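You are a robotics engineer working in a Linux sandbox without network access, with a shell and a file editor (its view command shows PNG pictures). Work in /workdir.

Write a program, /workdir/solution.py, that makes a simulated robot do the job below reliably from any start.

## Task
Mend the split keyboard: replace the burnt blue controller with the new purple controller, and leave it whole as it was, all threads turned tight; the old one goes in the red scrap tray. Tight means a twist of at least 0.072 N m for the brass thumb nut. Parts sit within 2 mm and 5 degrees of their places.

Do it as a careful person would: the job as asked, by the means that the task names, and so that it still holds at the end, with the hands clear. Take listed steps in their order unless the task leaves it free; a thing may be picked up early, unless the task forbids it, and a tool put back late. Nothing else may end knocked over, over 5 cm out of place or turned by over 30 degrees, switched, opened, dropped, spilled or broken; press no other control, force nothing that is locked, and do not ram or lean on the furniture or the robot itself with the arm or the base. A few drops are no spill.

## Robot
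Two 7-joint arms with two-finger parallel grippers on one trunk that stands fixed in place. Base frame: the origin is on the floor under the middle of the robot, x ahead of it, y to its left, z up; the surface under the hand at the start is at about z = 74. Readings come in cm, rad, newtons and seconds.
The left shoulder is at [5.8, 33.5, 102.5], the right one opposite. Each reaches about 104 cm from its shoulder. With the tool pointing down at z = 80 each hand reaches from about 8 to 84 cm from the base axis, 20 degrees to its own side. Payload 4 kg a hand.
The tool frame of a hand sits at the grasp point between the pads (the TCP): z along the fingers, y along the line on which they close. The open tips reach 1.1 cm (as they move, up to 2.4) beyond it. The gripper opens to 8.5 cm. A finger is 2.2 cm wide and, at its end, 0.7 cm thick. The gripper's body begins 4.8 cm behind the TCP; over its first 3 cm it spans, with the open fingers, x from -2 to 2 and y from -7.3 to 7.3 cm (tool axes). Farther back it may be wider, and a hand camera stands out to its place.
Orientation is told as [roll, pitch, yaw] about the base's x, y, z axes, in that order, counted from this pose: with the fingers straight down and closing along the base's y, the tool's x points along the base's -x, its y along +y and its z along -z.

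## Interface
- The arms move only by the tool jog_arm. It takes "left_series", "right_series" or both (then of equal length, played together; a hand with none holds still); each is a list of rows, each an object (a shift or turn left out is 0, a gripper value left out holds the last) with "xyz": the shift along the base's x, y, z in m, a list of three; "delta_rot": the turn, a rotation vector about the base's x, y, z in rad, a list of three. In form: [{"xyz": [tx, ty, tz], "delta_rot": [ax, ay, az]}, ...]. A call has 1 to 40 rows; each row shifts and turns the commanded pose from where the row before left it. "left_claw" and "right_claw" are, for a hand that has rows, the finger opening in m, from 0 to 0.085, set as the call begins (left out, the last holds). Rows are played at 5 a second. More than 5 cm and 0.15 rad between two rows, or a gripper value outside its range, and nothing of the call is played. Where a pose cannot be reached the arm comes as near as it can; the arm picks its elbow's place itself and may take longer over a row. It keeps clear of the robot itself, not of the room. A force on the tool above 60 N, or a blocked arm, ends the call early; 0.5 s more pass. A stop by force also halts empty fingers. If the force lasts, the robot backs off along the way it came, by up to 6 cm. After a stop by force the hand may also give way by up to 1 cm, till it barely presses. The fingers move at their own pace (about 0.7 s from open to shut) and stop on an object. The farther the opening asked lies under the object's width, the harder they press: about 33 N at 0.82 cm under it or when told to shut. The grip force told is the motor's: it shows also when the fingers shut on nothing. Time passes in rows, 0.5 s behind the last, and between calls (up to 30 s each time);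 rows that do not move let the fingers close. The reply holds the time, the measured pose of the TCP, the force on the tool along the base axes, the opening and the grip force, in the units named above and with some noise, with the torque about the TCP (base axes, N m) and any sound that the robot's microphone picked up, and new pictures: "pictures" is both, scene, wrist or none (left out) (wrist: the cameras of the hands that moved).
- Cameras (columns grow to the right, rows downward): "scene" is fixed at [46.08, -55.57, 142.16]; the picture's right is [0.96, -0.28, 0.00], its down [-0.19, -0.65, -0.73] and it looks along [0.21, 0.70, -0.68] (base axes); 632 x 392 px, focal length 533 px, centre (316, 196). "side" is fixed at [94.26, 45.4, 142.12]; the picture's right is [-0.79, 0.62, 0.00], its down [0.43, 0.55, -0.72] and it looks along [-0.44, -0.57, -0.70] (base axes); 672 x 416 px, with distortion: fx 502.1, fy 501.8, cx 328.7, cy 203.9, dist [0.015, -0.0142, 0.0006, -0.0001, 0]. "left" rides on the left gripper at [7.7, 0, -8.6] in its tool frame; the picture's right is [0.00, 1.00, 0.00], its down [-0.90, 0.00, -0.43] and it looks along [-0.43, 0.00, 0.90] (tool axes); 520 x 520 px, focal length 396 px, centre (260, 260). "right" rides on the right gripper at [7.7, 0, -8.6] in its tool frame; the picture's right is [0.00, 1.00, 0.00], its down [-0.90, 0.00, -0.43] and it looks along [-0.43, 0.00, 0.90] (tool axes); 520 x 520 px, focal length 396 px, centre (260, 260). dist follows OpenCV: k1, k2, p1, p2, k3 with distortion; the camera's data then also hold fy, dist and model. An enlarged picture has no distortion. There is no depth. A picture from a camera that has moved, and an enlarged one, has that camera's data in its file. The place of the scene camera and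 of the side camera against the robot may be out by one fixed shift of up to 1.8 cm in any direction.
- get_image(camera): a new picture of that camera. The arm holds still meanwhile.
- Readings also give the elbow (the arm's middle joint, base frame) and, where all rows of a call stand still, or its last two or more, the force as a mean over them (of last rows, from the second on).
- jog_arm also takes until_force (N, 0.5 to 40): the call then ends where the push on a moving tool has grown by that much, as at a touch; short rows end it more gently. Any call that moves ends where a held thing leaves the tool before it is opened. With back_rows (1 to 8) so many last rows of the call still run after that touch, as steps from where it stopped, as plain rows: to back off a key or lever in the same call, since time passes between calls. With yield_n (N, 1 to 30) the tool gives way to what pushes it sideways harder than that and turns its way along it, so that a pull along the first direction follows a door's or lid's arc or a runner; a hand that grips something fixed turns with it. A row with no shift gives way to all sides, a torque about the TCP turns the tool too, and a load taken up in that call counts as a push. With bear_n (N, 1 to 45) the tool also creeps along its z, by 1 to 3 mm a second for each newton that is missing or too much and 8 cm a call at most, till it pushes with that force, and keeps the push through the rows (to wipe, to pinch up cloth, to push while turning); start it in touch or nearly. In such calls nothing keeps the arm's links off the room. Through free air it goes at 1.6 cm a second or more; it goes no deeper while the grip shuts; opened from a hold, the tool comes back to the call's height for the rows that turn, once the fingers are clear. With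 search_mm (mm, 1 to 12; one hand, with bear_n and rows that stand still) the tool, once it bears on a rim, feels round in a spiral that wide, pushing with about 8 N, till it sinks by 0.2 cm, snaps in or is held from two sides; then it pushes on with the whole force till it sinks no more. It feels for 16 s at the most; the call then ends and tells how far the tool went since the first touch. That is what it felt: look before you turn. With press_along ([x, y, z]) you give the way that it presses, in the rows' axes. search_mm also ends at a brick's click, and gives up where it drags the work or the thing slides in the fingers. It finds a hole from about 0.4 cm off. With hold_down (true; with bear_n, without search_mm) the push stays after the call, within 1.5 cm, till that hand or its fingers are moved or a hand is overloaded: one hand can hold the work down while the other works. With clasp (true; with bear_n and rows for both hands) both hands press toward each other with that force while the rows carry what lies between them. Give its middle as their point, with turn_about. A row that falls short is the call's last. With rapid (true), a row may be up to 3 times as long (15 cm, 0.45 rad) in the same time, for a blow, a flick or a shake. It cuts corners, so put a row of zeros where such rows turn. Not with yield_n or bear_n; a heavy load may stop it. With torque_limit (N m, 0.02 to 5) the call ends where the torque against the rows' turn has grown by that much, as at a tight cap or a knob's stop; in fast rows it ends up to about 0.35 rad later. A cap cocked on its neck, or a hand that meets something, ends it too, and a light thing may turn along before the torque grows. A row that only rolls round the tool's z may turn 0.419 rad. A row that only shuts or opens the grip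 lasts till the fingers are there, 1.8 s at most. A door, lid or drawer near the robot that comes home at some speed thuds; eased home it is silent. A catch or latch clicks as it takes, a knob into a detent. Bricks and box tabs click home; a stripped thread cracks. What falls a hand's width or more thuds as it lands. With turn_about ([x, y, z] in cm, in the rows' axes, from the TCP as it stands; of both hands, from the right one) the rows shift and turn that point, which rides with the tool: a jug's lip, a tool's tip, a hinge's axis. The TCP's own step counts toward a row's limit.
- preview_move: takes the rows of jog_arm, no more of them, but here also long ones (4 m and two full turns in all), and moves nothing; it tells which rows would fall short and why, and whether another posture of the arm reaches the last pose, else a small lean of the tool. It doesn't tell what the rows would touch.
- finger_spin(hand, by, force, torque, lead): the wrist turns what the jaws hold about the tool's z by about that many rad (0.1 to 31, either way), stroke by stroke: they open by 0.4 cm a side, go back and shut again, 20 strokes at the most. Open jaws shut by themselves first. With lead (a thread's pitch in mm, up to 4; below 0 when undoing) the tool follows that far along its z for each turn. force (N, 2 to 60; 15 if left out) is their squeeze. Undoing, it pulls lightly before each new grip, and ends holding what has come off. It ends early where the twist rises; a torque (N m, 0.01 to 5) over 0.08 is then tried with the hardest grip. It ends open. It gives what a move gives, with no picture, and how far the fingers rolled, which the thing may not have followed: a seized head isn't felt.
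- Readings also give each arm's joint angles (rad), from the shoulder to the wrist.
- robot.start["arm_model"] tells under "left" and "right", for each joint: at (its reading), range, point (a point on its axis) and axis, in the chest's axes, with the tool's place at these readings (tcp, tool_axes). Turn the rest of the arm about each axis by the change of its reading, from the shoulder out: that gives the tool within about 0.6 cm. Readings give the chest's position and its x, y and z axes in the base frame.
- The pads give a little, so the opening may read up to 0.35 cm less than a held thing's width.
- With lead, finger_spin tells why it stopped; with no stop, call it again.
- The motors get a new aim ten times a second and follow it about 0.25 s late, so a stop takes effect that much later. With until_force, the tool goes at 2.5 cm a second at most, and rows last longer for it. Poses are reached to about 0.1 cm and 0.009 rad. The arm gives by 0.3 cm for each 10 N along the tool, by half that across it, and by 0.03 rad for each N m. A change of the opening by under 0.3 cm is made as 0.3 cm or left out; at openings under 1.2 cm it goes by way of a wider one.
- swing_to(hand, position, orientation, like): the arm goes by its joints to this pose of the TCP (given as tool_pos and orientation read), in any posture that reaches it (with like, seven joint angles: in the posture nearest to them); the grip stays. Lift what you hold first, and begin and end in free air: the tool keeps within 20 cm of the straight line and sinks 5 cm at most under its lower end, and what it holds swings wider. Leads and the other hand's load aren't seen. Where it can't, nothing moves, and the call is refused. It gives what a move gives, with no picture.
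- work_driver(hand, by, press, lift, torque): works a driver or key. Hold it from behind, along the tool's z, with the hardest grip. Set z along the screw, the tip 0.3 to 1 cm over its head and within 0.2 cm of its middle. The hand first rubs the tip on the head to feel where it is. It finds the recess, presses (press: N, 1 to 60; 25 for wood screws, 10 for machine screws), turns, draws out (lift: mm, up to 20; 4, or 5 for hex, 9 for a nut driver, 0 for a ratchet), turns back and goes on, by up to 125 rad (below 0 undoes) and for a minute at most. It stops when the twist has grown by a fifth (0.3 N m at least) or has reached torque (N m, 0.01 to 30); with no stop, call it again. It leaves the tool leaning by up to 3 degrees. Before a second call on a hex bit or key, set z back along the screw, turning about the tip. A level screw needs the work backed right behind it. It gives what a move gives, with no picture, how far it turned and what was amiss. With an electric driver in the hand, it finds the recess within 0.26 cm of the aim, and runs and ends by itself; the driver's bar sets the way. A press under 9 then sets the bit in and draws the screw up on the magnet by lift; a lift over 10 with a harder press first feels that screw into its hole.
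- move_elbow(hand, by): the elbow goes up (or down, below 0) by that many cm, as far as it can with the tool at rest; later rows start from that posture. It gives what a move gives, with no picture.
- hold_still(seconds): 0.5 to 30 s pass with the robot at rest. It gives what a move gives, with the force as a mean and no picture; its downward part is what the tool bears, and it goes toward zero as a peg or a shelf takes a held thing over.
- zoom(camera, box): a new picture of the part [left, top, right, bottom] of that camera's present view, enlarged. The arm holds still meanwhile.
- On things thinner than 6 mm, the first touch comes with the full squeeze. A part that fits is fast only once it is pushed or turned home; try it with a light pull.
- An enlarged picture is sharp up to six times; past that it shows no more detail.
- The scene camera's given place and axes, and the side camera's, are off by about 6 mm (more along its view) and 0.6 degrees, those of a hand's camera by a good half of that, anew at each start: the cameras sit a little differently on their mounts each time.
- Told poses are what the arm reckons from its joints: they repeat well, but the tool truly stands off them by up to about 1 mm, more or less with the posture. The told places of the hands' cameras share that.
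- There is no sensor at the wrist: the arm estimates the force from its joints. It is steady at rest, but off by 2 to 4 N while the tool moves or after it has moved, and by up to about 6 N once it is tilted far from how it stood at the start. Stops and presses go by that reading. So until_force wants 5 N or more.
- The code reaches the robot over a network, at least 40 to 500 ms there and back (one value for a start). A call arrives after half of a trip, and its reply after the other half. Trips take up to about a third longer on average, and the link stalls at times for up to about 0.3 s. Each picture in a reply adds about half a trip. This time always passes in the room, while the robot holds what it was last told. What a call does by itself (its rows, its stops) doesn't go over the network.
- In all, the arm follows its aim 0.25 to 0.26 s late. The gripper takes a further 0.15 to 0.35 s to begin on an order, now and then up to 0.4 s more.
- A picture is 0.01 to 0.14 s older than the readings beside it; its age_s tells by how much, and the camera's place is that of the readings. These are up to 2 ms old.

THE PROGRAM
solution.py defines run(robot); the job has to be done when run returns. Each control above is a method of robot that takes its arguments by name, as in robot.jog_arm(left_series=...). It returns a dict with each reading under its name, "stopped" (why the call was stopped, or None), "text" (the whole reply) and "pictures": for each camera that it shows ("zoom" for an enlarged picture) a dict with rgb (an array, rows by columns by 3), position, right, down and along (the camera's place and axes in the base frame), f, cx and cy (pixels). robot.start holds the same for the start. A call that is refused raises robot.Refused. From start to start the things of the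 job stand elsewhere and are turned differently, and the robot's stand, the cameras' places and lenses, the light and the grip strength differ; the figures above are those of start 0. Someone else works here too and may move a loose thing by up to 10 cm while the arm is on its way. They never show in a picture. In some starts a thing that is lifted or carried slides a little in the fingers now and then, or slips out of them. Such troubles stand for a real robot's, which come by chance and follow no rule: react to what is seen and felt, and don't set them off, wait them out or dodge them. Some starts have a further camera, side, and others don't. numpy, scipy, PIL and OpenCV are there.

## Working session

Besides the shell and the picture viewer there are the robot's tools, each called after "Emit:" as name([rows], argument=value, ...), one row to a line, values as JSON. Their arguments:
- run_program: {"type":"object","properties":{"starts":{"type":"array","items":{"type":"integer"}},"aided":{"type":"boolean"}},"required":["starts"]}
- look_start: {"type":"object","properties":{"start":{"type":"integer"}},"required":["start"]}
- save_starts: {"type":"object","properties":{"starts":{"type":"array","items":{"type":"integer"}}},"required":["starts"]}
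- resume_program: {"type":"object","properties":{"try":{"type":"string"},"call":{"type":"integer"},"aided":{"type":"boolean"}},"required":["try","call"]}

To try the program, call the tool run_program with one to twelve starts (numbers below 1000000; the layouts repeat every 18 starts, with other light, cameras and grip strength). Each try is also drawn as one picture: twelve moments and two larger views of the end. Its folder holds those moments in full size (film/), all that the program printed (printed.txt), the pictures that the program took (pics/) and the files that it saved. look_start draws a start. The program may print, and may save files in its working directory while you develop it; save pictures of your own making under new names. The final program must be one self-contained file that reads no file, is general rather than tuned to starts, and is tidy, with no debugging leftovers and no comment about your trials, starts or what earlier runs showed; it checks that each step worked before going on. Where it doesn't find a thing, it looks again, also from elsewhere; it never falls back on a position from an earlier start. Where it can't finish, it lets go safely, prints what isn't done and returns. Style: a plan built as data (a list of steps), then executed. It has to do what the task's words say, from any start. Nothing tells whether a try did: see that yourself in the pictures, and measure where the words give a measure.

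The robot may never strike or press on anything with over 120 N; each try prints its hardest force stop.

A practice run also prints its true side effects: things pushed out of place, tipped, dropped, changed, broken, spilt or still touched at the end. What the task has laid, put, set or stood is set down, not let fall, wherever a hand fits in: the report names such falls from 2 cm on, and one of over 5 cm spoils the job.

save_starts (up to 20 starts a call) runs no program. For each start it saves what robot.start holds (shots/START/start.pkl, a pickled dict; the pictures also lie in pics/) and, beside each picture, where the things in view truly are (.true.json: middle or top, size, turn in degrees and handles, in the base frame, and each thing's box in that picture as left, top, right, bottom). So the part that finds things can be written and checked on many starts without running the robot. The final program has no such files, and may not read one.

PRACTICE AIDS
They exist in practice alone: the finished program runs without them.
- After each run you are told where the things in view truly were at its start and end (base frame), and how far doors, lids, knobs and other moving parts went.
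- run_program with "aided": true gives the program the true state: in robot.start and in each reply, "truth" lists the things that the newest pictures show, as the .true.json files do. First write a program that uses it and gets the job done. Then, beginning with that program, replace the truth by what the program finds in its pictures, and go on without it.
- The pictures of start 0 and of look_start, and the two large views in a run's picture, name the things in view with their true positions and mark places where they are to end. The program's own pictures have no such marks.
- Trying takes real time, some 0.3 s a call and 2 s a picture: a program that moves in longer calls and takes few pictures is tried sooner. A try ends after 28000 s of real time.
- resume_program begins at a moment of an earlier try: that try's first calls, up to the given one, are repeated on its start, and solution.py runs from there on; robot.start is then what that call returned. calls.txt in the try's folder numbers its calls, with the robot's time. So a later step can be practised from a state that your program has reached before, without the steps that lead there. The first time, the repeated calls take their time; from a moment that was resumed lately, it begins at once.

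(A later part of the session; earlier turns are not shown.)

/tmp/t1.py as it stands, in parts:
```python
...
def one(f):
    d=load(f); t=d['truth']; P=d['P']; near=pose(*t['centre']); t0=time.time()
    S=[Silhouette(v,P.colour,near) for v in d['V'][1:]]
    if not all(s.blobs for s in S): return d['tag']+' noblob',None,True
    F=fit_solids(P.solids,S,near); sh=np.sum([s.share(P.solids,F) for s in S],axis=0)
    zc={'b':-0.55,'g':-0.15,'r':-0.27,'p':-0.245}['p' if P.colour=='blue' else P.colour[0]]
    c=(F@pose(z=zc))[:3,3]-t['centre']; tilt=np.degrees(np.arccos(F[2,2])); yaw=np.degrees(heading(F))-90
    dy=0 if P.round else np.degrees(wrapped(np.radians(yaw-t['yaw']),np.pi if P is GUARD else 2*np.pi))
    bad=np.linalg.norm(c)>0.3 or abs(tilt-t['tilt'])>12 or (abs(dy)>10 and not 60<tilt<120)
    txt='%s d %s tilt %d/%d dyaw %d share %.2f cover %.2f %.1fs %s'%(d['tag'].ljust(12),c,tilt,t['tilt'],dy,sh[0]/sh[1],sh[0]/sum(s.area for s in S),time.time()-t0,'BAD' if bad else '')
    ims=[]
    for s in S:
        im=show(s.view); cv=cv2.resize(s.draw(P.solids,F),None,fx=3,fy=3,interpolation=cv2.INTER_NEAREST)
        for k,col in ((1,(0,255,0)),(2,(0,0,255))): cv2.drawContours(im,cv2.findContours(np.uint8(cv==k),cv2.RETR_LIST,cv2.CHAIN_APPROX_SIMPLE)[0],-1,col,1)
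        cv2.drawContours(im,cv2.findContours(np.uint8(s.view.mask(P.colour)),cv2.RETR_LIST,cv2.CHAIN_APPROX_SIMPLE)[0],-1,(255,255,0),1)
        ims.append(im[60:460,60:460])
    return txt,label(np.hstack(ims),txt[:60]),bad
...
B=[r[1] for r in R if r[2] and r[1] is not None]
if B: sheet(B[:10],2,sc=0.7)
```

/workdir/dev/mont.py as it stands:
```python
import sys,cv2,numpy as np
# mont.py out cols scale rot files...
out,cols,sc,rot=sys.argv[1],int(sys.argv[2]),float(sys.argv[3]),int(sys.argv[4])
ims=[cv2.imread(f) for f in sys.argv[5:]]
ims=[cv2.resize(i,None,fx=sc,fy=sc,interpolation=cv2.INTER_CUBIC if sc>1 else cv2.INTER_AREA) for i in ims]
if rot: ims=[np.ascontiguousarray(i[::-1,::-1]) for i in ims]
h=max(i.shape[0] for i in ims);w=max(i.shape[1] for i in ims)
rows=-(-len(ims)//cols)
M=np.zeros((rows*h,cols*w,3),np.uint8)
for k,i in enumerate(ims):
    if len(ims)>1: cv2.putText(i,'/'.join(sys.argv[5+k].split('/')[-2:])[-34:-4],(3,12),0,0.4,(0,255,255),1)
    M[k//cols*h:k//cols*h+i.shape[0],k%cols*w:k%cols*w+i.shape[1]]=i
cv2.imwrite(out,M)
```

```bash
cd /workdir && cp solution.py dev/old/v24_dev.py; grep -n "far thumb\|PRINT\|STOP\|HEARD" runs/024_start35/log.txt | head -40 | cut -c1-230; echo; awk '/== take off the far thumb nut/{f=1} /== take off the guard/{f=0} f' runs/024_start35/log.txt | cut -c1-250
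```

```text
18: 171.2 #52    STOP finger_spin it has come off its thread and is still held
30: 214.0 #64 == take off the far thumb nut
33: 217.9 #67    look_at_seat far thumb nut -> [ 3.199 -1.329  4.806 -0.117  0.121 -0.   ]
34: 217.9 #67    seat_error far thumb nut -> (0.029, -0.044, 0.003)
36: 323.5 #88    strokes far thumb nut 0.420 -> None pos [58.56  -1.41  80.67   0.    -0.115  0.115] F [0.8, 1.0, -0.1] gap 2.48/0.2 []
38: 324.8 #90    STOP finger_spin it has come off its thread and is still held
40: 346.2 #91    close_on far thumb nut -> None pos [58.73  -1.34  81.47   0.     0.115 39.992] F [2.0, 0.6, 0.2] gap 1.56/35.4 []
41: 346.2 #92    STOP jog_arm stopped in row 6 (right hand): the held thing left the tool; the commanded pose is now the measured one
42: 348.1 #92 PRINT take off the far thumb nut: the move was stopped: stopped in row 6 (right hand): the held thing left the tool; the commanded pose is now the measured one
45: 353.5 #95 == take off the far thumb nut
48: 356.8 #98    look_at_seat far thumb nut -> [ 3.199 -1.335  5.234  0.089  0.792  0.001]
49: 356.8 #98    seat_error far thumb nut -> (0.035, 0.384, 0.014)
51: 370.3 #105    strokes far thumb nut 0.000 -> None pos [58.58  -1.47  80.65   0.     0.    -0.229] F [1.4, 1.3, 0.7] gap 2.4/0.2 []
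53: 371.6 #107    STOP finger_spin it turns too hard, or the strokes slip, at about 0.30 N m
55: 435.3 #108    STOP finger_spin it turns too hard, or the strokes slip, at about 0.30 N m
57: 512.6 #109    STOP finger_spin it turns too hard, or the strokes slip, at about 0.29 N m
59: 589.9 #110    STOP finger_spin it turns too hard, or the strokes slip, at about 0.29 N m
61: 667.1 #110 PRINT take off the far thumb nut: the far thumb nut does not come off
64: 672.6 #113 == take off the far thumb nut
67: 677.4 #116    look_at_seat far thumb nut -> [ 3.2   -1.33   5.236  0.107  0.315  0.   ]
68: 677.4 #116    seat_error far thumb nut -> (0.030, 0.386, 0.006)
70: 690.9 #123    strokes far thumb nut 0.000 -> None pos [58.58  -1.47  80.62   0.     0.     0.344] F [3.0, 2.1, 0.9] gap 2.4/0.1 []
72: 692.2 #125    STOP finger_spin it has come off its thread and is still held
74: 721.9 #126    close_on far thumb nut -> None pos [58.57  -1.46  81.33  -0.115 -0.115 39.992] F [0.9, 1.6, -0.1] gap 1.6/36.1 []
107: 804.1 #169    HEARD ['heard: pop']
123: 842.2 #189    HEARD ['heard: pop']
140: 885.0 #208 PRINT plug in the new controller: the new controller is no longer where it was
160: 935.0 #236    HEARD ['heard: snap']
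183: 990.5 #266    HEARD ['heard: snap']
233:1207.0 #350    STOP finger_spin the twist at the wrist rose to the torque asked for
239:1247.5 #353 == screw the far thumb nut tight
241:1259.1 #359    examine far thumb nut -> [ 61.965 -19.477  75.547  -0.788   1.395  -0.009]
242:1259.1 #359    locate far thumb nut -> [ 61.965 -19.477  75.547  -0.788   1.395  -0.009]
245:1274.1 #367    close_on far thumb nut -> None pos [ 62.    -19.5    76.91    0.286   0.286   0.   ] F [2.1, 1.7, -3.2] gap 1.56/23.2 []
253:1291.1 #377    seat_error far thumb nut -> (0.059, 0.489, 0.002)
254:1291.1 #377    offer far thumb nut -> 0.489
255:1301.2 #379    start_thread far thumb nut -> None pos [58.67  -1.34  80.43  -0.401  0.172 73.51 ] F [1.1, 2.0, -5.3] gap 1.56/23.0 []
258:1316.6 #385    look_at_seat far thumb nut -> [ 3.199 -1.322  5.174 -0.046  0.366 -0.   ]
259:1316.6 #385    seat_error far thumb nut -> (0.022, 0.324, 0.006)
261:1411.2 #404    strokes far thumb nut -0.349 -> None pos [58.75  -1.37  80.51   0.115 -0.115 -0.286] F [1.2, 2.3, 0.7] gap 2.48/0.1 []

 214.0 #64 == take off the far thumb nut
 217.9 #66    update keyboard -> {'keyboa': [55.358, -0.096, 0.525], 'spares': [57.732, -19.407, -13.285], 'scrap ': [56.726, 25.904, -22.501]}
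 217.9 #67    fit 37 sight share 0.90 d [-0.093 -0.027 -0.025 -0.002  0.002  0.   ]
 217.9 #67    look_at_seat far thumb nut -> [ 3.199 -1.329  4.806 -0.117  0.121 -0.   ]
 217.9 #67    seat_error far thumb nut -> (0.029, -0.044, 0.003)
 229.3 #73    push -> False pos [58.59  -1.4   80.61  -0.115 -0.229 -0.   ] F [2.1, 2.1, 1.2] gap 2.76/0.2 []
 323.5 #88    strokes far thumb nut 0.420 -> None pos [58.56  -1.41  80.67   0.    -0.115  0.115] F [0.8, 1.0, -0.1] gap 2.48/0.2 []
 324.8 #89    lift 0.210 -> None pos [58.58  -1.42  80.88   0.    -0.115  0.115] F [2.9, 1.4, -0.6] gap 2.48/0.1 []
 324.8 #90    STOP finger_spin it has come off its thread and is still held
 344.3 #90    spin -> it has come off its thread and is still held pos [58.73  -1.34  81.47   0.     0.115 39.992] F [1.9, 0.6, -0.2] gap 1.56/0.1 ['fingers rolled: -3.84']
 346.2 #91    close_on far thumb nut -> None pos [58.73  -1.34  81.47   0.     0.115 39.992] F [2.0, 0.6, 0.2] gap 1.56/35.4 []
 346.2 #92    STOP jog_arm stopped in row 6 (right hand): the held thing left the tool; the commanded pose is now the measured one
 348.1 #92 PRINT take off the far thumb nut: the move was stopped: stopped in row 6 (right hand): the held thing left the tool; the commanded pose is now the measured one
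 348.1 #92 == freeing the hand
 353.5 #95    lift 3.000 -> None pos [58.74  -1.36  85.41   0.     0.115 39.992] F [1.4, 1.1, -0.4] gap 1.6/0.1 []
 353.5 #95 == take off the far thumb nut
 356.8 #97    update keyboard -> {'keyboa': [55.371, -0.149, 0.532], 'spares': [57.732, -19.407, -13.285], 'scrap ': [56.726, 25.904, -22.501]}
 356.8 #98    fit 38 sight share 0.81 d [-0.107 -0.033  0.425  0.002  0.014  0.   ]
 356.8 #98    look_at_seat far thumb nut -> [ 3.199 -1.335  5.234  0.089  0.792  0.001]
 356.8 #98    seat_error far thumb nut -> (0.035, 0.384, 0.014)
 368.2 #104    push -> False pos [58.59  -1.5   80.63  -0.115  0.    -0.229] F [1.4, 1.4, 0.8] gap 2.72/0.1 []
 370.3 #105    strokes far thumb nut 0.000 -> None pos [58.58  -1.47  80.65   0.     0.    -0.229] F [1.4, 1.3, 0.7] gap 2.4/0.2 []
 371.6 #106    lift 0.210 -> None pos [58.59  -1.47  80.87   0.     0.    -0.229] F [2.0, -0.2, -0.2] gap 2.4/0.0 []
 371.6 #107    STOP finger_spin it turns too hard, or the strokes slip, at about 0.30 N m
 435.3 #107    spin -> it turns too hard, or the strokes slip, at about 0.30 N m pos [ 58.53   -1.47   80.96    0.917  -0.516 -92.189] F [0.2, 0.8, 0.0] gap 2.48/0.0 ['fingers rolled: -4.067']
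 435.3 #108    STOP finger_spin it turns too hard, or the strokes slip, at about 0.30 N m
 512.6 #108    spin -> it turns too hard, or the strokes slip, at about 0.30 N m pos [ 58.55   -1.4    81.11    0.688   0.    -92.132] F [0.9, 1.5, -2.5] gap 2.48/0.1 ['fingers rolled: -5.655']
 512.6 #109    STOP finger_spin it turns too hard, or the strokes slip, at about 0.29 N m
 589.9 #109    spin -> it turns too hard, or the strokes slip, at about 0.29 N m pos [ 58.56   -1.48   81.18    0.917   0.516 -92.991] F [-0.1, 2.1, -0.1] gap 2.48/0.1 ['fingers rolled: -5.655']
 589.9 #110    STOP finger_spin it turns too hard, or the strokes slip, at about 0.29 N m
 667.1 #110    spin -> it turns too hard, or the strokes slip, at about 0.29 N m pos [ 58.54   -1.47   81.45    1.49    0.573 -94.309] F [1.6, 1.6, -0.6] gap 2.48/0.1 ['fingers rolled: -5.655']
 667.1 #110 PRINT take off the far thumb nut: the far thumb nut does not come off
 667.1 #110 == freeing the hand
 672.6 #113    lift 3.000 -> None pos [ 58.55   -1.49   84.45    1.49    0.573 -94.309] F [0.5, 2.2, -1.6] gap 3.48/0.0 []
 672.6 #113 == take off the far thumb nut
 677.4 #115    update keyboard -> {'keyboa': [55.357, -0.161, 0.649], 'spares': [57.732, -19.407, -13.285], 'scrap ': [56.726, 25.904, -22.501]}
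 677.4 #116    fit 39 sight share 0.91 d [-0.089 -0.029  0.392  0.002  0.005  0.   ]
 677.4 #116    look_at_seat far thumb nut -> [ 3.2   -1.33   5.236  0.107  0.315  0.   ]
 677.4 #116    seat_error far thumb nut -> (0.030, 0.386, 0.006)
 688.8 #122    push -> False pos [58.59  -1.49  80.61   0.     0.     0.344] F [3.0, 2.3, 0.9] gap 2.68/0.0 []
 690.9 #123    strokes far thumb nut 0.000 -> None pos [58.58  -1.47  80.62   0.     0.     0.344] F [3.0, 2.1, 0.9] gap 2.4/0.1 []
 692.2 #124    lift 0.210 -> None pos [58.58  -1.43  80.84   0.     0.     0.344] F [1.5, 2.7, -1.1] gap 2.4/0.0 []
 692.2 #125    STOP finger_spin it has come off its thread and is still held
 720.0 #125    spin -> it has come off its thread and is still held pos [58.58  -1.47  81.33  -0.115 -0.115 39.992] F [0.9, 1.7, 0.1] gap 1.6/35.9 ['fingers rolled: -3.857']
 721.9 #126    close_on far thumb nut -> None pos [58.57  -1.46  81.33  -0.115 -0.115 39.992] F [0.9, 1.6, -0.1] gap 1.6/36.1 []
 724.4 #127    lift 1.200 -> None pos [58.59  -1.47  82.57  -0.115 -0.115 39.992] F [1.0, 0.4, -1.2] gap 1.6/35.3 []
 724.4 #128    fit 40 check_grip share 0.68 d [-0.028  0.03   0.13  -0.     0.004 -0.   ]
 724.4 #128    check_grip -> [-0.028  0.03  -1.32  -0.007  0.202 -0.   ]
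 729.3 #130    fit 41 update share 0.82 d [ 0.032 -0.05  -0.     0.    -0.    -0.001]
 729.3 #130    update spares tray -> {'keyboa': [55.357, -0.161, 0.649], 'spares': [57.752, -19.463, -13.327], 'scrap ': [56.726, 25.904, -22.501]}
 729.3 #131    fit 42 check_grip share 0.77 d [-0.024  0.001  0.031 -0.007  0.005  0.   ]
 729.3 #131    check_grip -> [-0.052  0.031 -1.289 -0.427  0.475 -0.001]
 735.5 #133    push 6 0.100 -> True pos [ 61.89  -19.47   76.95    0.286  -0.401 -13.121] F [-0.3, 3.1, 1.8] gap 1.6/35.8 []
 742.3 #137    fit 43 sight share 0.90 d [-0.016 -0.022  0.098 -0.     0.    -0.   ]
```

```bash
cd /workdir && awk '/== screw the near/{f=1} f' runs/024_start36/log.txt | cut -c1-250 | head -60; ls runs/024_start36/*.jpg
```

```text
 610.8 #262 == screw the near thumb nut tight
 619.4 #268    fit 75 examine share 0.64 d [ 0.008 -0.003 -0.047 -0.    -0.    -0.   ]
 619.4 #268    examine near thumb nut -> [ 71.642 -19.894  75.487   0.07    4.042   0.002]
 619.4 #268    locate near thumb nut -> [ 71.642 -19.894  75.487   0.07    4.042   0.002]
 622.9 #270    fit 76 sight share 0.90 d [-0.062  0.001  0.121  0.003  0.013  0.   ]
 629.1 #275    push -> False pos [ 71.63  -19.92   76.94    0.     -0.115   0.115] F [-0.4, 0.4, 0.9] gap 2.69/0.1 []
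 631.3 #276    close_on near thumb nut -> None pos [ 71.63  -19.92   76.95    0.115   0.401   0.057] F [-0.3, 0.0, 0.3] gap 1.56/23.4 []
 633.1 #277    lift 1.200 -> None pos [ 71.6   -19.91   78.14    0.115   0.401   0.057] F [0.7, -1.5, -0.7] gap 1.56/23.5 []
 633.1 #278    fit 77 check_grip share 0.79 d [-0.06  -0.024  0.113  0.017 -0.009 -0.   ]
 633.1 #278    check_grip -> [-0.06  -0.024 -1.337  0.957 -0.493 -0.004]
 633.1 #279    STOP jog_arm stopped in row 7 (right hand): the held thing left the tool; the commanded pose is now the measured one
 635.6 #279 PRINT screw the near thumb nut tight: the move was stopped: stopped in row 7 (right hand): the held thing left the tool; the commanded pose is now the measured one
 635.6 #279 == freeing the hand
 640.2 #282    lift 3.000 -> None pos [ 67.08  -12.31   83.27   -0.286   0.401   0.   ] F [-1.0, -0.8, -1.1] gap 1.75/0.0 []
 640.2 #282 == screw the near thumb nut tight
 647.6 #288    fit 78 examine share 0.53 d [ 0.013 -0.013  0.043 -0.     0.    -0.   ]
 647.6 #288    examine near thumb nut -> [ 69.229 -10.65   74.896  -2.907   9.237  -0.232]
 647.6 #288    locate near thumb nut -> [ 69.229 -10.65   74.896  -2.907   9.237  -0.232]
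 651.2 #290    fit 79 sight share 0.71 d [-0.081 -0.03   0.017 -0.002  0.011  0.   ]
 657.1 #295    push -> False pos [ 69.29  -10.6    76.59    0.172  -0.229   0.229] F [-2.1, -1.1, 3.5] gap 2.71/0.1 []
 659.1 #296    close_on near thumb nut -> None pos [ 69.28  -10.68   76.46    0.115  -0.172  -0.344] F [-0.7, -0.3, 3.5] gap 1.61/26.3 []
 661.0 #297    lift 1.200 -> None pos [ 69.26  -10.63   77.56    0.172  -0.172  -0.344] F [-0.8, -0.3, -1.7] gap 1.61/25.8 []
 661.0 #298    fit 80 check_grip share 0.35 d [-0.175 -0.009  0.272 -0.001 -0.016 -0.   ]
 661.0 #298 PRINT screw the near thumb nut tight: the near thumb nut does not show clearly in the fingers
 661.0 #298 == freeing the hand
 662.7 #299 == screw the near thumb nut tight
 662.7 #300    fit 81 check_grip share 0.38 d [-0.243 -0.011  0.362 -0.006  0.003  0.   ]
 662.7 #300 PRINT screw the near thumb nut tight: the near thumb nut does not show clearly in the fingers
 662.7 #300 == freeing the hand
 664.3 #301 == screw the near thumb nut tight
 664.3 #302    fit 82 check_grip share 0.42 d [-0.267  0.019  0.188 -0.003  0.13  -0.   ]
 664.3 #302 PRINT screw the near thumb nut tight: the near thumb nut does not show clearly in the fingers
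 664.3 #302 == freeing the hand
 665.9 #303 == screw the near thumb nut tight
 665.9 #304    fit 83 check_grip share 0.37 d [-0.222 -0.01   0.334 -0.013 -0.002  0.   ]
 665.9 #304 PRINT screw the near thumb nut tight: the near thumb nut does not show clearly in the fingers
 665.9 #304 == freeing the hand
 667.4 #305 == letting go
 675.5 #308    push 6 0.100 -> True pos [ 71.7   -19.87   76.84   -0.      0.516  -4.813] F [-1.7, 0.6, 2.3] gap 1.61/26.5 []
 683.6 #311 PRINT Not done: screw the near thumb nut tight; screw the far thumb nut tight; withdraw the hand
runs/024_start36/fit049.jpg
runs/024_start36/fit054.jpg
runs/024_start36/fit078.jpg
runs/024_start36/fit080.jpg
runs/024_start36/fit081.jpg
runs/024_start36/fit082.jpg
runs/024_start36/fit083.jpg
```

```bash
cd /workdir && awk '/== plug in the display/{f=1} f' runs/024_start42/log.txt | cut -c1-200 | grep -v "update\|seat_error" | head -130; awk '/== put the burnt/{f=1} /== plug in the new/{f=0} f' runs/024_start43/log.txt | cut -c1-200
```

```text
 477.4 #195 == plug in the display
 485.7 #201    fit 64 examine share 0.10 d [ 0.718  0.207 -0.046  0.    -0.     0.015]
 485.7 #201    fit 65 examine share 0.11 d [ 0.697 -0.177 -0.041 -0.    -0.     0.015]
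 485.7 #201    examine display -> None
 500.4 #211    fit 66 examine share 0.11 d [ 0.702  0.119 -0.063 -0.    -0.     0.003]
 500.4 #211    fit 67 examine share 0.11 d [ 0.721 -0.11  -0.042  0.    -0.     0.001]
 500.4 #211    examine display -> None
 519.3 #221    fit 68 examine share 0.12 d [-0.135 -0.315  0.052 -0.    -0.     0.147]
 519.3 #221    fit 69 examine share 0.15 d [ 0.084  0.22  -0.016  0.    -0.     0.08 ]
 519.3 #221    examine display -> None
 523.9 #223 PRINT plug in the display: the display is not to be found
 523.9 #223 == freeing the hand
 528.5 #226    lift 3.000 -> None pos [ 37.13   17.13  103.11    0.      0.688   0.   ] F [0.0, -1.2, -1.1] gap 8.52/0.1 []
 528.5 #226 == plug in the display
 537.2 #232    fit 70 examine share 0.73 d [-0.049  0.013 -0.047  0.    -0.     0.003]
 537.2 #232    fit 71 examine share 0.77 d [ 0.043 -0.013 -0.049 -0.     0.     0.003]
 537.2 #232    examine display -> [ 58.666 -26.071  75.219  -1.251   0.578   0.155]
 537.2 #232    locate display -> [ 58.666 -26.071  75.219  -1.251   0.578   0.155]
 541.2 #234    fit 72 sight share 0.78 d [ 0.122 -0.013 -0.016  0.001  0.003 -0.   ]
 546.9 #239    push -> False pos [ 57.8   -26.06   77.15   -0.115  -0.172   0.229] F [0.0, 2.8, -1.0] gap 2.52/0.1 []
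 549.1 #240    close_on display -> None pos [ 57.76  -26.04   77.12   -0.115  -0.172   0.229] F [-0.2, 2.8, -1.3] gap 1.4/23.7 []
 550.9 #241    lift 1.200 -> None pos [ 57.81  -26.01   78.31   -0.115  -0.172   0.229] F [-0.5, 1.1, -1.4] gap 1.4/24.0 []
 550.9 #242    fit 73 check_grip share 1.00 d [-0.029 -0.011 -0.027  0.004  0.007 -0.002]
 550.9 #242    check_grip -> [ 0.821 -0.011 -1.907  0.213  0.406 -0.137]
 555.8 #245    fit 74 check_grip share 0.96 d [ 0.057 -0.    -0.065  0.004 -0.008  0.001]
 555.8 #245    check_grip -> [ 0.877 -0.011 -1.972  0.415 -0.063 -0.073]
 563.9 #250    push -> True pos [59.64  -5.17  79.11  -0.516 -0.172  0.688] F [1.3, -0.3, 0.6] gap 1.4/23.8 []
 563.9 #250    offer display -> 0.061
 563.9 #251    HEARD ['heard: snap']
 567.7 #251    push 24 0.100 -> True pos [59.62  -5.22  78.94  -0.516 -0.401  0.573] F [0.0, -0.1, 0.6] gap 1.4/23.0 ['heard: snap']
 573.2 #256    fit 75 sight share 0.94 d [-0.008 -0.015 -0.113  0.     0.024  0.005]
 573.2 #256    look_at_seat display -> [ 0.2   -0.015  3.069  0.02   1.391  0.31 ]
 573.2 #256 == put the guard back
 581.9 #262    fit 76 examine share 0.97 d [ 0.006 -0.012  0.032  0.    -0.     0.003]
 581.9 #262    fit 77 examine share 0.97 d [-0.006  0.012  0.032 -0.     0.     0.003]
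 581.9 #262    examine guard -> [ 64.529 -31.13   75.457   0.223  -0.37    0.677]
 581.9 #262    locate guard -> [ 64.529 -31.13   75.457   0.223  -0.37    0.677]
 586.2 #264    fit 78 sight share 0.96 d [-0.013 -0.013  0.048  0.002 -0.005  0.   ]
 591.9 #269    push -> False pos [ 64.51  -31.09   77.1    -0.286   0.115   0.688] F [1.7, -0.1, -0.3] gap 4.92/0.1 []
 593.9 #270    close_on guard -> None pos [ 64.51  -31.1    77.12   -0.286   0.115   0.688] F [1.7, 0.0, 0.1] gap 3.8/29.0 []
 595.6 #271    lift 1.200 -> None pos [ 64.56  -31.09   78.34   -0.286   0.115   0.688] F [-0.4, 1.2, -1.3] gap 3.8/28.1 []
 595.6 #272    fit 79 check_grip share 0.79 d [-0.113 -0.01   0.003  0.005 -0.005 -0.001]
 595.6 #272    check_grip -> [-0.113 -0.01  -1.617  0.258 -0.27  -0.057]
 601.0 #275    fit 80 check_grip share 0.75 d [ 0.    -0.    -0.002  0.001  0.    -0.   ]
 601.0 #275    check_grip -> [-0.112 -0.01  -1.619  0.321 -0.247 -0.064]
 611.6 #280    push -> True pos [60.46  -5.13  79.41  -0.401  0.229  0.286] F [-0.4, -0.8, -0.6] gap 3.8/28.4 []
 611.6 #280    offer guard -> 0.012
 617.1 #285    fit 81 sight share 0.91 d [ 0.057  0.059 -0.181  0.001 -0.007 -0.001]
 617.1 #285    look_at_seat guard -> [-0.002  0.057  3.833  0.079 -0.407 -0.05 ]
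 617.1 #285 == screw the near thumb nut tight
 625.2 #291    fit 82 examine share 0.85 d [-0.002  0.012  0.054  0.     0.    -0.   ]
 625.2 #291    examine near thumb nut -> [ 65.922 -19.089  75.553   0.001   1.324   4.399]
 625.2 #291    locate near thumb nut -> [ 65.922 -19.089  75.553   0.001   1.324   4.399]
 628.6 #293    fit 83 sight share 0.00 d [0. 0. 0. 0. 0. 0.]
 628.6 #293 PRINT screw the near thumb nut tight: the near thumb nut is no longer where it was
 628.6 #293 == freeing the hand
 633.2 #296    lift 3.000 -> None pos [ 65.93  -19.09   82.03    0.     -0.115   0.286] F [1.1, -0.1, -2.0] gap 3.76/0.1 []
 633.2 #296 == screw the near thumb nut tight
 640.8 #302    fit 84 examine share 0.76 d [-0.645 -0.088  0.269  0.     0.    -0.   ]
 640.8 #302    examine near thumb nut -> [ 61.855 -26.641  75.505  -0.532   1.191 -60.041]
 640.8 #302    locate near thumb nut -> [ 61.855 -26.641  75.505  -0.532   1.191 -60.041]
 644.0 #304    fit 85 sight share 0.88 d [-0.122 -0.001  0.122  0.002  0.019 -0.   ]
 649.8 #309    push -> True pos [ 61.86  -26.68   77.56   -0.115   0.     -0.057] F [1.3, 0.3, -0.5] gap 2.72/0.0 []
 649.8 #309 PRINT screw the near thumb nut tight: something is in the way beside the near thumb nut
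 649.8 #309 == freeing the hand
 654.2 #312    lift 3.000 -> None pos [ 61.89  -26.72   80.55   -0.115   0.     -0.057] F [-0.4, -0.7, -1.0] gap 3.72/0.1 []
 654.2 #312 == screw the near thumb nut tight
 661.1 #318    fit 86 examine share 0.05 d [-0.185  0.126  0.088  0.    -0.     0.   ]
 661.1 #318    examine near thumb nut -> None
 672.3 #326    fit 87 examine share 0.12 d [-0.443 -0.337  0.172 -0.     0.     0.   ]
 672.3 #326    examine near thumb nut -> None
 684.6 #334    fit 88 examine share 0.10 d [-0.437  0.223  0.039  0.    -0.    -0.   ]
 684.6 #334    examine near thumb nut -> None
 695.2 #340 PRINT screw the near thumb nut tight: the near thumb nut is not to be found
 695.2 #340 == freeing the hand
 699.7 #343    lift 3.000 -> None pos [ 36.93   16.99  103.03    0.115   0.057  -0.   ] F [0.3, 0.0, -1.2] gap 8.52/0.2 []
 699.7 #343 == screw the near thumb nut tight
 708.4 #349    fit 89 examine share 0.08 d [-0.046 -0.118  0.029 -0.     0.    -0.   ]
 708.4 #349    examine near thumb nut -> None
 719.5 #357    fit 90 examine share 0.10 d [-0.387 -0.327  0.013 -0.     0.    -0.   ]
 719.5 #357    examine near thumb nut -> None
 731.9 #365    fit 91 examine share 0.10 d [ 0.171 -0.106 -0.103  0.    -0.     0.   ]
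 731.9 #365    examine near thumb nut -> None
 742.4 #371 PRINT screw the near thumb nut tight: the near thumb nut is not to be found
 742.4 #371 == freeing the hand
 746.9 #374    lift 3.000 -> None pos [ 36.98   17.09  103.1     0.      0.      0.172] F [0.8, -0.7, -2.7] gap 8.52/0.0 []
 746.9 #374 == screw the near thumb nut tight
 755.6 #380    fit 92 examine share 0.90 d [-0.4   -0.032  0.173 -0.     0.    -0.   ]
 755.6 #380    examine near thumb nut -> [ 61.832 -26.643  75.524  -0.419   0.93  -46.222]
 755.6 #380    locate near thumb nut -> [ 61.832 -26.643  75.524  -0.419   0.93  -46.222]
 759.0 #382    fit 93 sight share 0.87 d [-0.079 -0.017  0.106  0.003  0.019 -0.   ]
 764.8 #387    push -> True pos [ 61.89  -26.6    77.57    0.      0.      0.172] F [-0.5, -0.7, 0.1] gap 2.72/0.1 []
 764.8 #387 PRINT screw the near thumb nut tight: something is in the way beside the near thumb nut
 764.8 #387 == freeing the hand
 769.2 #390    lift 3.000 -> None pos [ 61.81  -26.59   80.53    0.     -0.115  -0.172] F [0.6, -0.2, 0.0] gap 3.72/0.1 []
 769.2 #390 == letting go
 773.2 #391 PRINT Not done: screw the near thumb nut tight; screw the far thumb nut tight; withdraw the hand
 447.1 #144 == put the burnt controller in the scrap tray
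 451.1 #146    update keyboard -> {'keyboa': [65.013, 4.734, -0.622], 'spares': [63.157, -17.389, -27.347], 'scrap ': [64.51, 33.009, -8.988]}
 451.1 #147    fit 53 sight share 0.76 d [-0.012 -0.006 -0.045  0.001  0.064  0.001]
 451.1 #147    look_at_seat burnt controller -> [ 0.8   -0.005  2.198  0.051  3.676  0.054]
 451.1 #147    seat_error burnt controller -> (0.005, 0.078, 0.064)
 461.0 #153    push -> False pos [65.83   4.75  78.07  -0.172  0.    -0.516] F [-0.6, 0.2, 2.8] gap 3.01/0.1 []
 463.4 #154    close_on burnt controller -> None pos [65.84   4.75  78.11  -0.172 -0.115 -0.516] F [-0.5, 0.2, 3.4] gap 1.8/25.2 []
 463.4 #155    HEARD ['heard: pop']
 467.3 #155    lift 1.500 -> None pos [65.77   4.7   79.57  -0.172  0.    -0.516] F [-1.4, -0.1, 0.4] gap 1.8/25.2 ['heard: pop']
 467.3 #156    fit 54 check_grip share 0.67 d [-0.001 -0.007  0.01   0.004  0.002 -0.002]
 467.3 #156    check_grip -> [-0.001 -0.007 -1.94   0.211  0.118 -0.104]
 473.3 #158    fit 55 update share 0.52 d [ 0.131 -0.261 -0.    -0.     0.     0.005]
 473.3 #158    update scrap tray -> {'keyboa': [65.013, 4.734, -0.622], 'spares': [63.157, -17.389, -27.347], 'scrap ': [64.598, 32.731, -8.687]}
 473.3 #159    fit 56 check_grip share 0.71 d [-0.016  0.     0.024  0.     0.004 -0.   ]
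 473.3 #159    check_grip -> [-0.017 -0.006 -1.916  0.237  0.375 -0.106]
 480.3 #161    push 6 0.100 -> False pos [ 63.2    31.14   77.42   -0.286 -38.675  48.587] F [-0.5, -0.7, 5.9] gap 1.8/25.1 []
 480.3 #161 PRINT put the burnt controller in the scrap tray: nothing bears the burnt controller there
 480.3 #161 == freeing the hand
 481.6 #162 == put the burnt controller in the scrap tray
 481.6 #163    fit 57 check_grip share 0.62 d [ 0.065 -0.001 -0.027  0.     0.042 -0.   ]
 481.6 #163    check_grip -> [ 0.048 -0.008 -1.943  0.257  2.764 -0.111]
 485.1 #165    fit 58 update share 0.50 d [ 0.012  0.014  0.    -0.     0.     0.001]
 485.1 #165    update scrap tray -> {'keyboa': [65.013, 4.734, -0.622], 'spares': [63.157, -17.389, -27.347], 'scrap ': [64.612, 32.743, -8.631]}
 485.1 #166    fit 59 check_grip share 0.70 d [-0.061  0.001  0.021 -0.    -0.04   0.   ]
 485.1 #166    check_grip -> [-0.012 -0.007 -1.92   0.247  0.47  -0.118]
 492.1 #168    push 6 0.100 -> True pos [ 63.13   31.15   77.45   -0.286 -38.331  48.587] F [-0.6, -0.1, 1.8] gap 1.8/25.0 []
 497.9 #171    lift 4.000 -> None pos [ 62.36   30.18   82.97   -0.115 -37.815  48.415] F [-0.2, 1.2, -2.2] gap 2.92/0.0 []
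```

```bash
cd /workdir && ls runs/024_start42/*.jpg | wc -l; python dev/mont.py /tmp/a.png 3 0.7 0 runs/024_start36/fit078.jpg runs/024_start36/fit080.jpg; echo ok
```

```text
14
ok
```

```bash
cd /workdir && ls runs/024_start42/pics | sed -n '1,200p' | tr '\n' ' ' | tail -c 900; echo; ls runs/024_start36/pics | tail -12 | tr '\n' ' '
```

```text
263_right.png 268_right.json 268_right.png 270_zoom.json 270_zoom.png 272_zoom.json 272_zoom.png 274_zoom.json 274_zoom.png 283_zoom.json 283_zoom.png 285_right.json 285_right.png 286_zoom.json 286_zoom.png 297_right.json 297_right.png 298_zoom.json 298_zoom.png 300_right.json 300_right.png 302_zoom.json 302_zoom.png 304_zoom.json 304_zoom.png 306_zoom.json 306_zoom.png 314_zoom.json 314_zoom.png 316_right.json 316_right.png 317_zoom.json 317_zoom.png 327_right.json 327_right.png 328_zoom.json 328_zoom.png 330_right.json 330_right.png 332_zoom.json 332_zoom.png 334_zoom.json 334_zoom.png 336_zoom.json 336_zoom.png 342_right.json 342_right.png 344_zoom.json 344_zoom.png 346_zoom.json 346_zoom.png 348_zoom.json 348_zoom.png 358_right.json 358_right.png 360_zoom.json 360_zoom.png 362_zoom.json 362_zoom.png 364_right.json 364_right.png 366_right.json 366_right.png 369_zoom.json 369_zoom.png 
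330_zoom.json 330_zoom.png 332_zoom.json 332_zoom.png 341_zoom.json 341_zoom.png 343_zoom.json 343_zoom.png 345_zoom.json 345_zoom.png 347_zoom.json 347_zoom.png 
```

View /tmp/a.png

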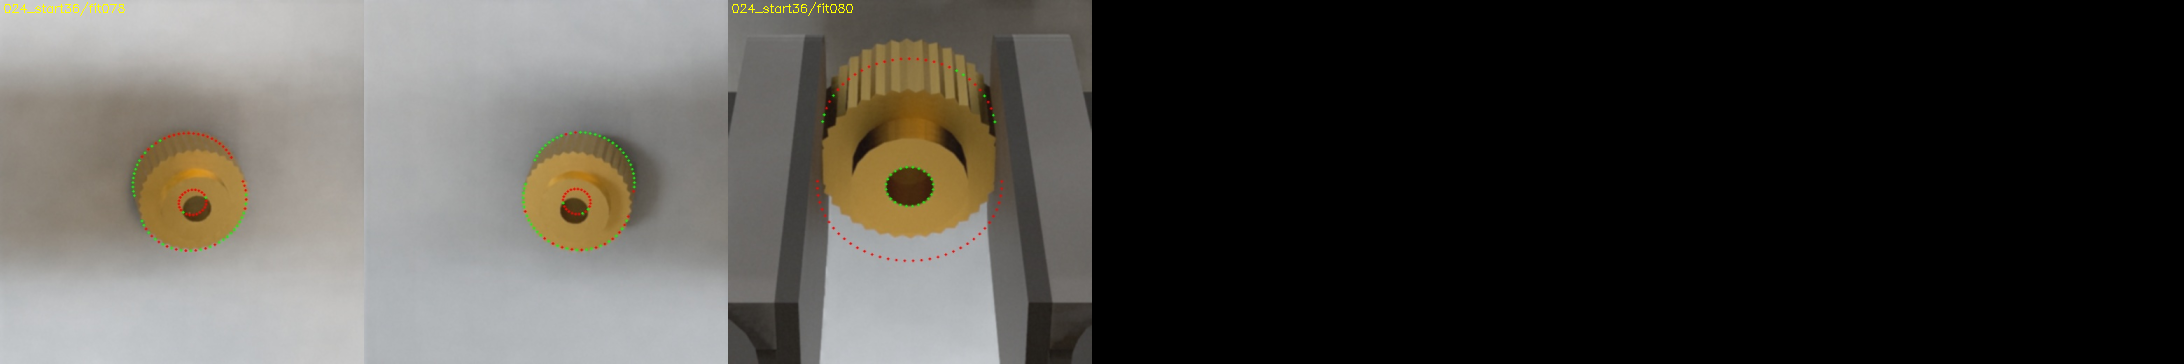

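```bash
cd /workdir && python dev/mont.py /tmp/a.png 3 1.0 0 runs/024_start42/pics/300_right.png runs/024_start42/pics/306_zoom.png runs/024_start42/pics/316_right.png; echo ok
```

```text
ok
```

View /tmp/a.png

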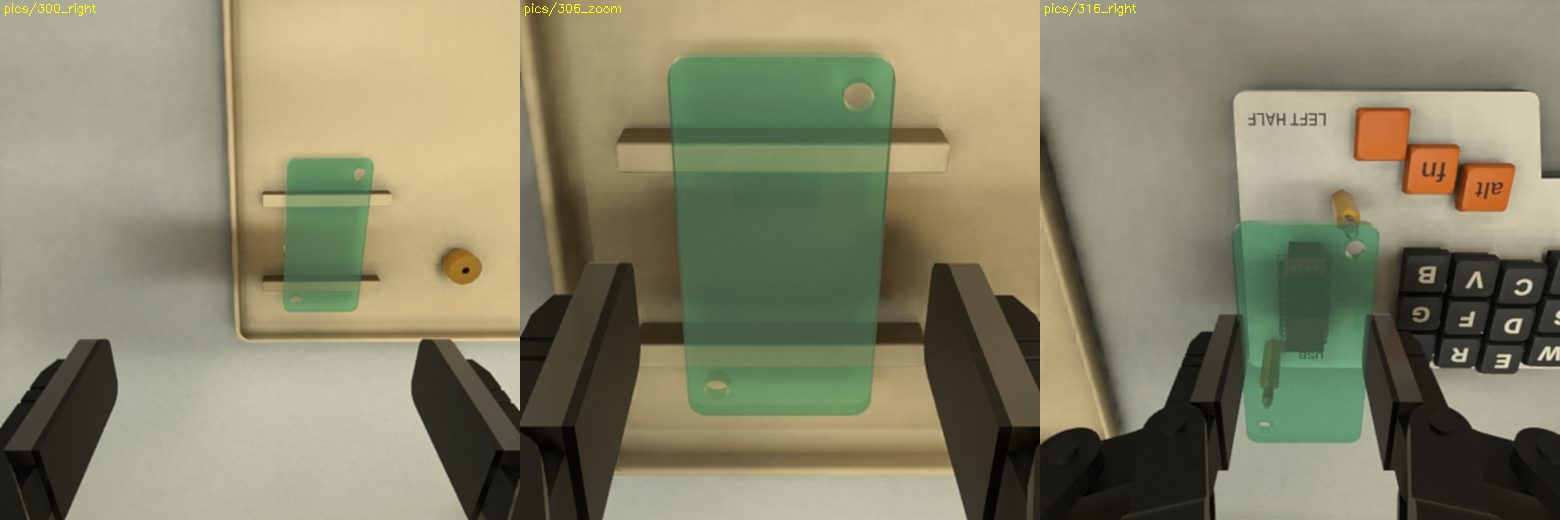

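```bash
cd /workdir && nproc && sed -i 's/np.arccos(F\[2,2\])/np.arccos(np.clip(F[2,2],-1,1))/; s#sh\[0\]/sh\[1\]#sh[0]/max(sh[1],1)#' /tmp/t1.py && cp /tmp/t1.py dev/t1.py && time python dev/t1.py 2>&1 | tail -70
```

```text
2
18 burnt_con d [ 0.04 -0.19 -0.46] tilt 99/0 dyaw 40 share 0.37 cover 0.19 1.0s BAD
19 burnt_con d [-0.06  0.02 -0.15] tilt 122/0 dyaw 173 share 0.43 cover 0.20 0.9s BAD
20 burnt_con d [0.02 0.05 0.2 ] tilt 173/173 dyaw -177 share 0.93 cover 0.96 1.0s BAD
21 burnt_con d [-0.12  0.04 -0.56] tilt 88/0 dyaw 111 share 0.28 cover 0.11 1.0s BAD
23 burnt_con d [ 0.    0.35 -0.16] tilt 99/81 dyaw 49 share 0.71 cover 0.69 0.9s BAD
24 burnt_con d [ 0.08 -0.01  0.07] tilt 178/173 dyaw 179 share 0.93 cover 0.93 1.0s BAD
25 burnt_con d [-0.13 -0.08 -0.64] tilt 83/0 dyaw 65 share 0.33 cover 0.13 0.9s BAD
26 burnt_con d [ 0.34 -0.25 -0.27] tilt 117/0 dyaw 0 share 0.40 cover 0.17 0.8s BAD
28 burnt_con d [-0.07 -0.05  0.02] tilt 151/149 dyaw -1 share 0.95 cover 0.93 1.0s 
29 burnt_con d [ 0.15 -0.94 -0.13] tilt 119/0 dyaw 76 share 0.29 cover 0.11 0.9s BAD
30 burnt_con d [ 0.08  0.04 -0.02] tilt 174/171 dyaw -179 share 0.95 cover 0.94 1.1s BAD
31 burnt_con d [ 1.13 -0.47 -0.38] tilt 75/0 dyaw 87 share 0.43 cover 0.16 0.9s BAD
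18 display   d [ 0.04 -0.01  0.06] tilt 177/180 dyaw 0 share 0.92 cover 0.94 0.9s 
19 display   d [ 0.13 -0.   -0.2 ] tilt 23/19 dyaw -2 share 0.80 cover 0.79 1.0s 
20 display   d [ 0.02 -0.04  0.06] tilt 173/179 dyaw -2 share 0.93 cover 0.94 0.8s 
21 display   d [-0.11 -0.1  -0.16] tilt 3/0 dyaw 0 share 0.83 cover 0.75 0.8s 
23 display   d [-0.07  0.05 -0.12] tilt 15/15 dyaw -1 share 0.80 cover 0.82 0.8s 
24 display   d [-0.03  0.02  0.05] tilt 11/5 dyaw -2 share 0.85 cover 0.82 0.8s 
25 display   d [-0.16  0.03  0.09] tilt 3/0 dyaw 1 share 0.87 cover 0.82 0.8s 
26 display   d [ 0.2  -0.24 -0.56] tilt 88/108 dyaw 94 share 0.59 cover 0.45 0.8s BAD
28 display   d [-0.01 -0.07  0.05] tilt 175/180 dyaw 0 share 0.91 cover 0.95 0.8s 
29 display   d [0.01 0.03 0.06] tilt 177/180 dyaw 0 share 0.91 cover 0.94 0.8s 
30 display   d [ 0.07 -0.04  0.04] tilt 15/11 dyaw 0 share 0.85 cover 0.80 0.9s 
31 display   d [ 0.02  0.04 -0.07] tilt 9/0 dyaw 1 share 0.82 cover 0.76 0.8s 
18 far_thumb d [-0.02 -0.02 -0.03] tilt 89/90 dyaw 0 share 0.94 cover 0.94 0.7s 
18 near_thum d [0.02 0.03 0.08] tilt 0/0 dyaw 0 share 0.99 cover 0.93 0.6s 
19 far_thumb d [ 0.    0.02 -0.04] tilt 2/0 dyaw 0 share 0.99 cover 0.92 0.6s 
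19 near_thum d [ 0.   -0.26  0.21] tilt 98/0 dyaw 0 share 0.66 cover 0.93 0.7s BAD
20 far_thumb d [-0.01  0.05  0.06] tilt 89/90 dyaw 0 share 0.97 cover 0.94 0.7s 
20 near_thum d [0.01 0.05 0.06] tilt 91/90 dyaw 0 share 0.97 cover 0.95 0.6s 
21 far_thumb d [-0.04 -0.05 -0.15] tilt 178/180 dyaw 0 share 0.98 cover 0.90 0.7s 
23 far_thumb d [-0.06  0.1   0.04] tilt 1/0 dyaw 0 share 0.97 cover 0.95 0.6s 
23 near_thum d [-0.05  0.11  0.02] tilt 0/0 dyaw 0 share 0.98 cover 0.95 0.6s 
24 far_thumb d [0.07 0.01 0.08] tilt 1/0 dyaw 0 share 0.97 cover 0.94 0.6s 
24 near_thum d [-0.04 -0.01  0.02] tilt 90/90 dyaw 0 share 0.81 cover 0.95 0.7s 
25 far_thumb d [-0.04  0.03  0.02] tilt 2/0 dyaw 0 share 0.99 cover 0.62 0.6s 
25 near_thum d [-0.11  0.01 -0.11] tilt 19/180 dyaw 0 share 0.93 cover 0.93 0.7s BAD
26 far_thumb d [-0.1   0.1   0.35] tilt 122/0 dyaw 0 share 0.97 cover 0.82 0.7s BAD
26 near_thum d [-0.16  0.1   0.37] tilt 113/0 dyaw 0 share 0.96 cover 0.87 0.8s BAD
28 far_thumb d [-0.03  0.03  0.03] tilt 1/0 dyaw 0 share 0.99 cover 0.93 0.7s 
28 near_thum d [-0.03 -0.01  0.02] tilt 0/0 dyaw 0 share 0.99 cover 0.94 0.7s 
29 far_thumb d [0.02 0.06 0.  ] tilt 0/0 dyaw 0 share 0.99 cover 0.92 0.7s 
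29 near_thum d [-0.    0.05  0.06] tilt 180/180 dyaw 0 share 0.97 cover 0.95 0.7s 
30 far_thumb d [0.06 0.03 0.09] tilt 0/0 dyaw 0 share 0.98 cover 0.95 0.7s 
31 far_thumb d [-0.01  0.05 -0.04] tilt 0/0 dyaw 0 share 0.99 cover 0.92 0.6s 
31 near_thum d [-0.01  0.01 -0.04] tilt 89/90 dyaw 0 share 0.96 cover 0.88 0.7s 
18 guard     d [ 0.16 -0.01 -0.2 ] tilt 20/18 dyaw -1 share 0.95 cover 0.98 0.8s 
19 guard     d [ 6.54  0.22 -0.74] tilt 90/0 dyaw -90 share 0.05 cover 0.18 0.9s BAD
20 guard     d [ 0.07 -0.01  0.  ] tilt 17/14 dyaw 0 share 0.92 cover 0.99 0.8s 
21 guard     d [ 2.5  -4.76  0.71] tilt 119/0 dyaw -84 share 0.04 cover 0.12 1.3s BAD
23 guard     d [-0.01  0.08 -0.18] tilt 159/161 dyaw 0 share 0.96 cover 0.99 0.8s 
24 guard     d [ 2.83 -0.3   0.6 ] tilt 119/0 dyaw 1 share 0.06 cover 0.33 1.0s BAD
25 guard     d [ 2.73 -0.27 -1.14] tilt 66/0 dyaw 66 share 0.04 cover 0.18 1.0s BAD
26 guard     d [ 5.44 -0.87 -2.64] tilt 58/0 dyaw 2 share 0.18 cover 0.66 1.1s BAD
28 guard     d [ 0.01  0.04 -0.  ] tilt 22/19 dyaw 0 share 0.96 cover 0.99 0.8s 
29 guard     d [-0.    0.03  0.1 ] tilt 22/16 dyaw 1 share 0.95 cover 0.98 0.8s 
30 guard     d [ 0.08  0.01 -0.1 ] tilt 31/30 dyaw 0 share 0.93 cover 0.98 0.8s 
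31 guard     d [-2.77  5.93  6.65] tilt 91/0 dyaw -57 share 0.00 cover 0.00 1.0s BAD
19 new_contr d [ 0.08  0.06 -0.07] tilt 0/0 dyaw 0 share 0.81 cover 0.93 0.9s 
20 new_contr d [0.04 0.04 0.04] tilt 44/45 dyaw 0 share 0.85 cover 0.88 0.9s 
25 new_contr d [ 0.    0.07 -0.06] tilt 176/173 dyaw 179 share 0.96 cover 0.92 0.8s BAD
26 new_contr d [-0.07 -0.02  0.  ] tilt 2/0 dyaw 0 share 0.83 cover 0.91 0.8s 
28 new_contr d [-0.06  0.1  -0.04] tilt 90/87 dyaw 90 share 0.81 cover 0.78 0.8s 
29 new_contr d [ 0.08 -0.01 -0.06] tilt 85/87 dyaw -146 share 0.79 cover 0.85 0.9s 
30 new_contr d [0.02 0.01 0.08] tilt 31/30 dyaw 0 share 0.85 cover 0.92 1.0s 
real	0m32.621s
user	0m59.922s
sys	0m0.391s
```

```bash
cd /workdir && sed -i 's/if B: sheet(B\[:10\],2,sc=0.7)/k=int(os.environ.get("K",0))\nif B: sheet(B[k:k+10],2,sc=0.65)/' dev/t1.py && python dev/t1.py '[bg]*' >/dev/null; cp /tmp/a.png /tmp/b.png; K=10 python dev/t1.py '[bg]*' > /dev/null; grep -h DROP runs/023_*/log.txt | grep "guard\|burnt" | cut -c1-150
```

```text
 378.3 #123 DROP guard from h 4.9 went 2.5 kb [  1.6 -16.1   1.1] tray [-0.8  4.8] yaw -70.0 tilt 18
 446.7 #169 DROP burnt controller from h 5.5 went 0.7 kb [0.8 2.4 1.7] tray [-3.3 23.1] yaw -86.0 tilt 0
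 416.4 #123 DROP guard from h 4.5 went 0.9 kb [  1.2 -15.5   0.5] tray [1.4 0.2] yaw -90.0 tilt 0
 503.0 #169 DROP burnt controller from h 3.9 went 6.6 kb [-10.   23.6   1. ] tray [-12.4  38.5] yaw -11.0 tilt 0
 373.6 #123 DROP guard from h 5.0 went 2.0 kb [  0.4 -13.    0.9] tray [-3.3  4. ] yaw -107.0 tilt 14
 448.1 #169 DROP burnt controller from h 4.2 went 2.6 kb [ 0.1 18.5  0.3] tray [-12.6  34.1] yaw 52.0 tilt 173
 374.8 #117 DROP guard from h 4.9 went 0.9 kb [  1.6 -14.3   0.6] tray [-0.2  6.2] yaw -95.0 tilt 0
 451.4 #163 DROP burnt controller from h 4.0 went 4.3 kb [ 1.2 23.6  1.1] tray [-4.9 43.8] yaw 95.0 tilt 0
 361.2 #123 DROP guard from h 6.0 went 2.4 kb [-0.6 -6.1  0.8] tray [-3.8 17.3] yaw 81.0 tilt 161
 427.6 #169 DROP burnt controller from h 4.9 went 0.6 kb [-2.3  7.3  2.7] tray [-8.  30.2] yaw -41.0 tilt 81
 355.9 #123 DROP guard from h 4.5 went 0.8 kb [  2.7 -17.8   0.5] tray [1.3 2.5] yaw -90.0 tilt 0
 423.4 #169 DROP burnt controller from h 4.6 went 4.2 kb [ 0.7 15.2  0.4] tray [-0.4 35.5] yaw 96.0 tilt 173
 383.6 #123 DROP guard from h 4.4 went 1.0 kb [ -1.9 -20.3   0.4] tray [-0.6  2.1] yaw -111.0 tilt 0
 451.8 #169 DROP burnt controller from h 5.2 went 0.2 kb [0.5 5.8 2.6] tray [-10.5  26.4] yaw -88.0 tilt 0
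 365.0 #123 DROP guard from h 4.3 went 0.6 kb [  1.  -17.7   0.5] tray [ 1.9 -1. ] yaw -98.0 tilt 0
 436.6 #169 DROP burnt controller from h 3.7 went 1.4 kb [-6.  20.7  1. ] tray [-9.5 36.3] yaw -51.0 tilt 0
 387.5 #123 DROP guard from h 6.0 went 1.2 kb [ 0.7 -6.9  0.7] tray [-0.7 13.7] yaw -81.0 tilt 19
 461.6 #169 DROP burnt controller from h 5.0 went 3.3 kb [-0.4  2.4  2. ] tray [-2.8 22.9] yaw 75.0 tilt 149
 367.3 #123 DROP guard from h 4.1 went 0.3 kb [  0.9 -20.    1.1] tray [ 1.8 -2.4] yaw -100.0 tilt 16
 436.8 #169 DROP burnt controller from h 4.7 went 0.8 kb [ 1.4 10.9  2.7] tray [-3.3 28.1] yaw -56.0 tilt 0
 346.9 #117 DROP guard from h 5.9 went 1.0 kb [-1.3 -4.1  1. ] tray [-8.1 14.1] yaw -90.0 tilt 30
 414.6 #163 DROP burnt controller from h 5.5 went 1.9 kb [-0.3  2.   1.8] tray [-10.1  19.9] yaw 76.0 tilt 171
 370.5 #123 DROP guard from h 4.7 went 0.1 kb [  2.6 -13.4   0.5] tray [-0.8  3.1] yaw -99.0 tilt 0
 442.6 #169 DROP burnt controller from h 4.9 went 0.9 kb [-0.8  6.3  2.7] tray [-7.4 21.9] yaw -77.0 tilt 0
```

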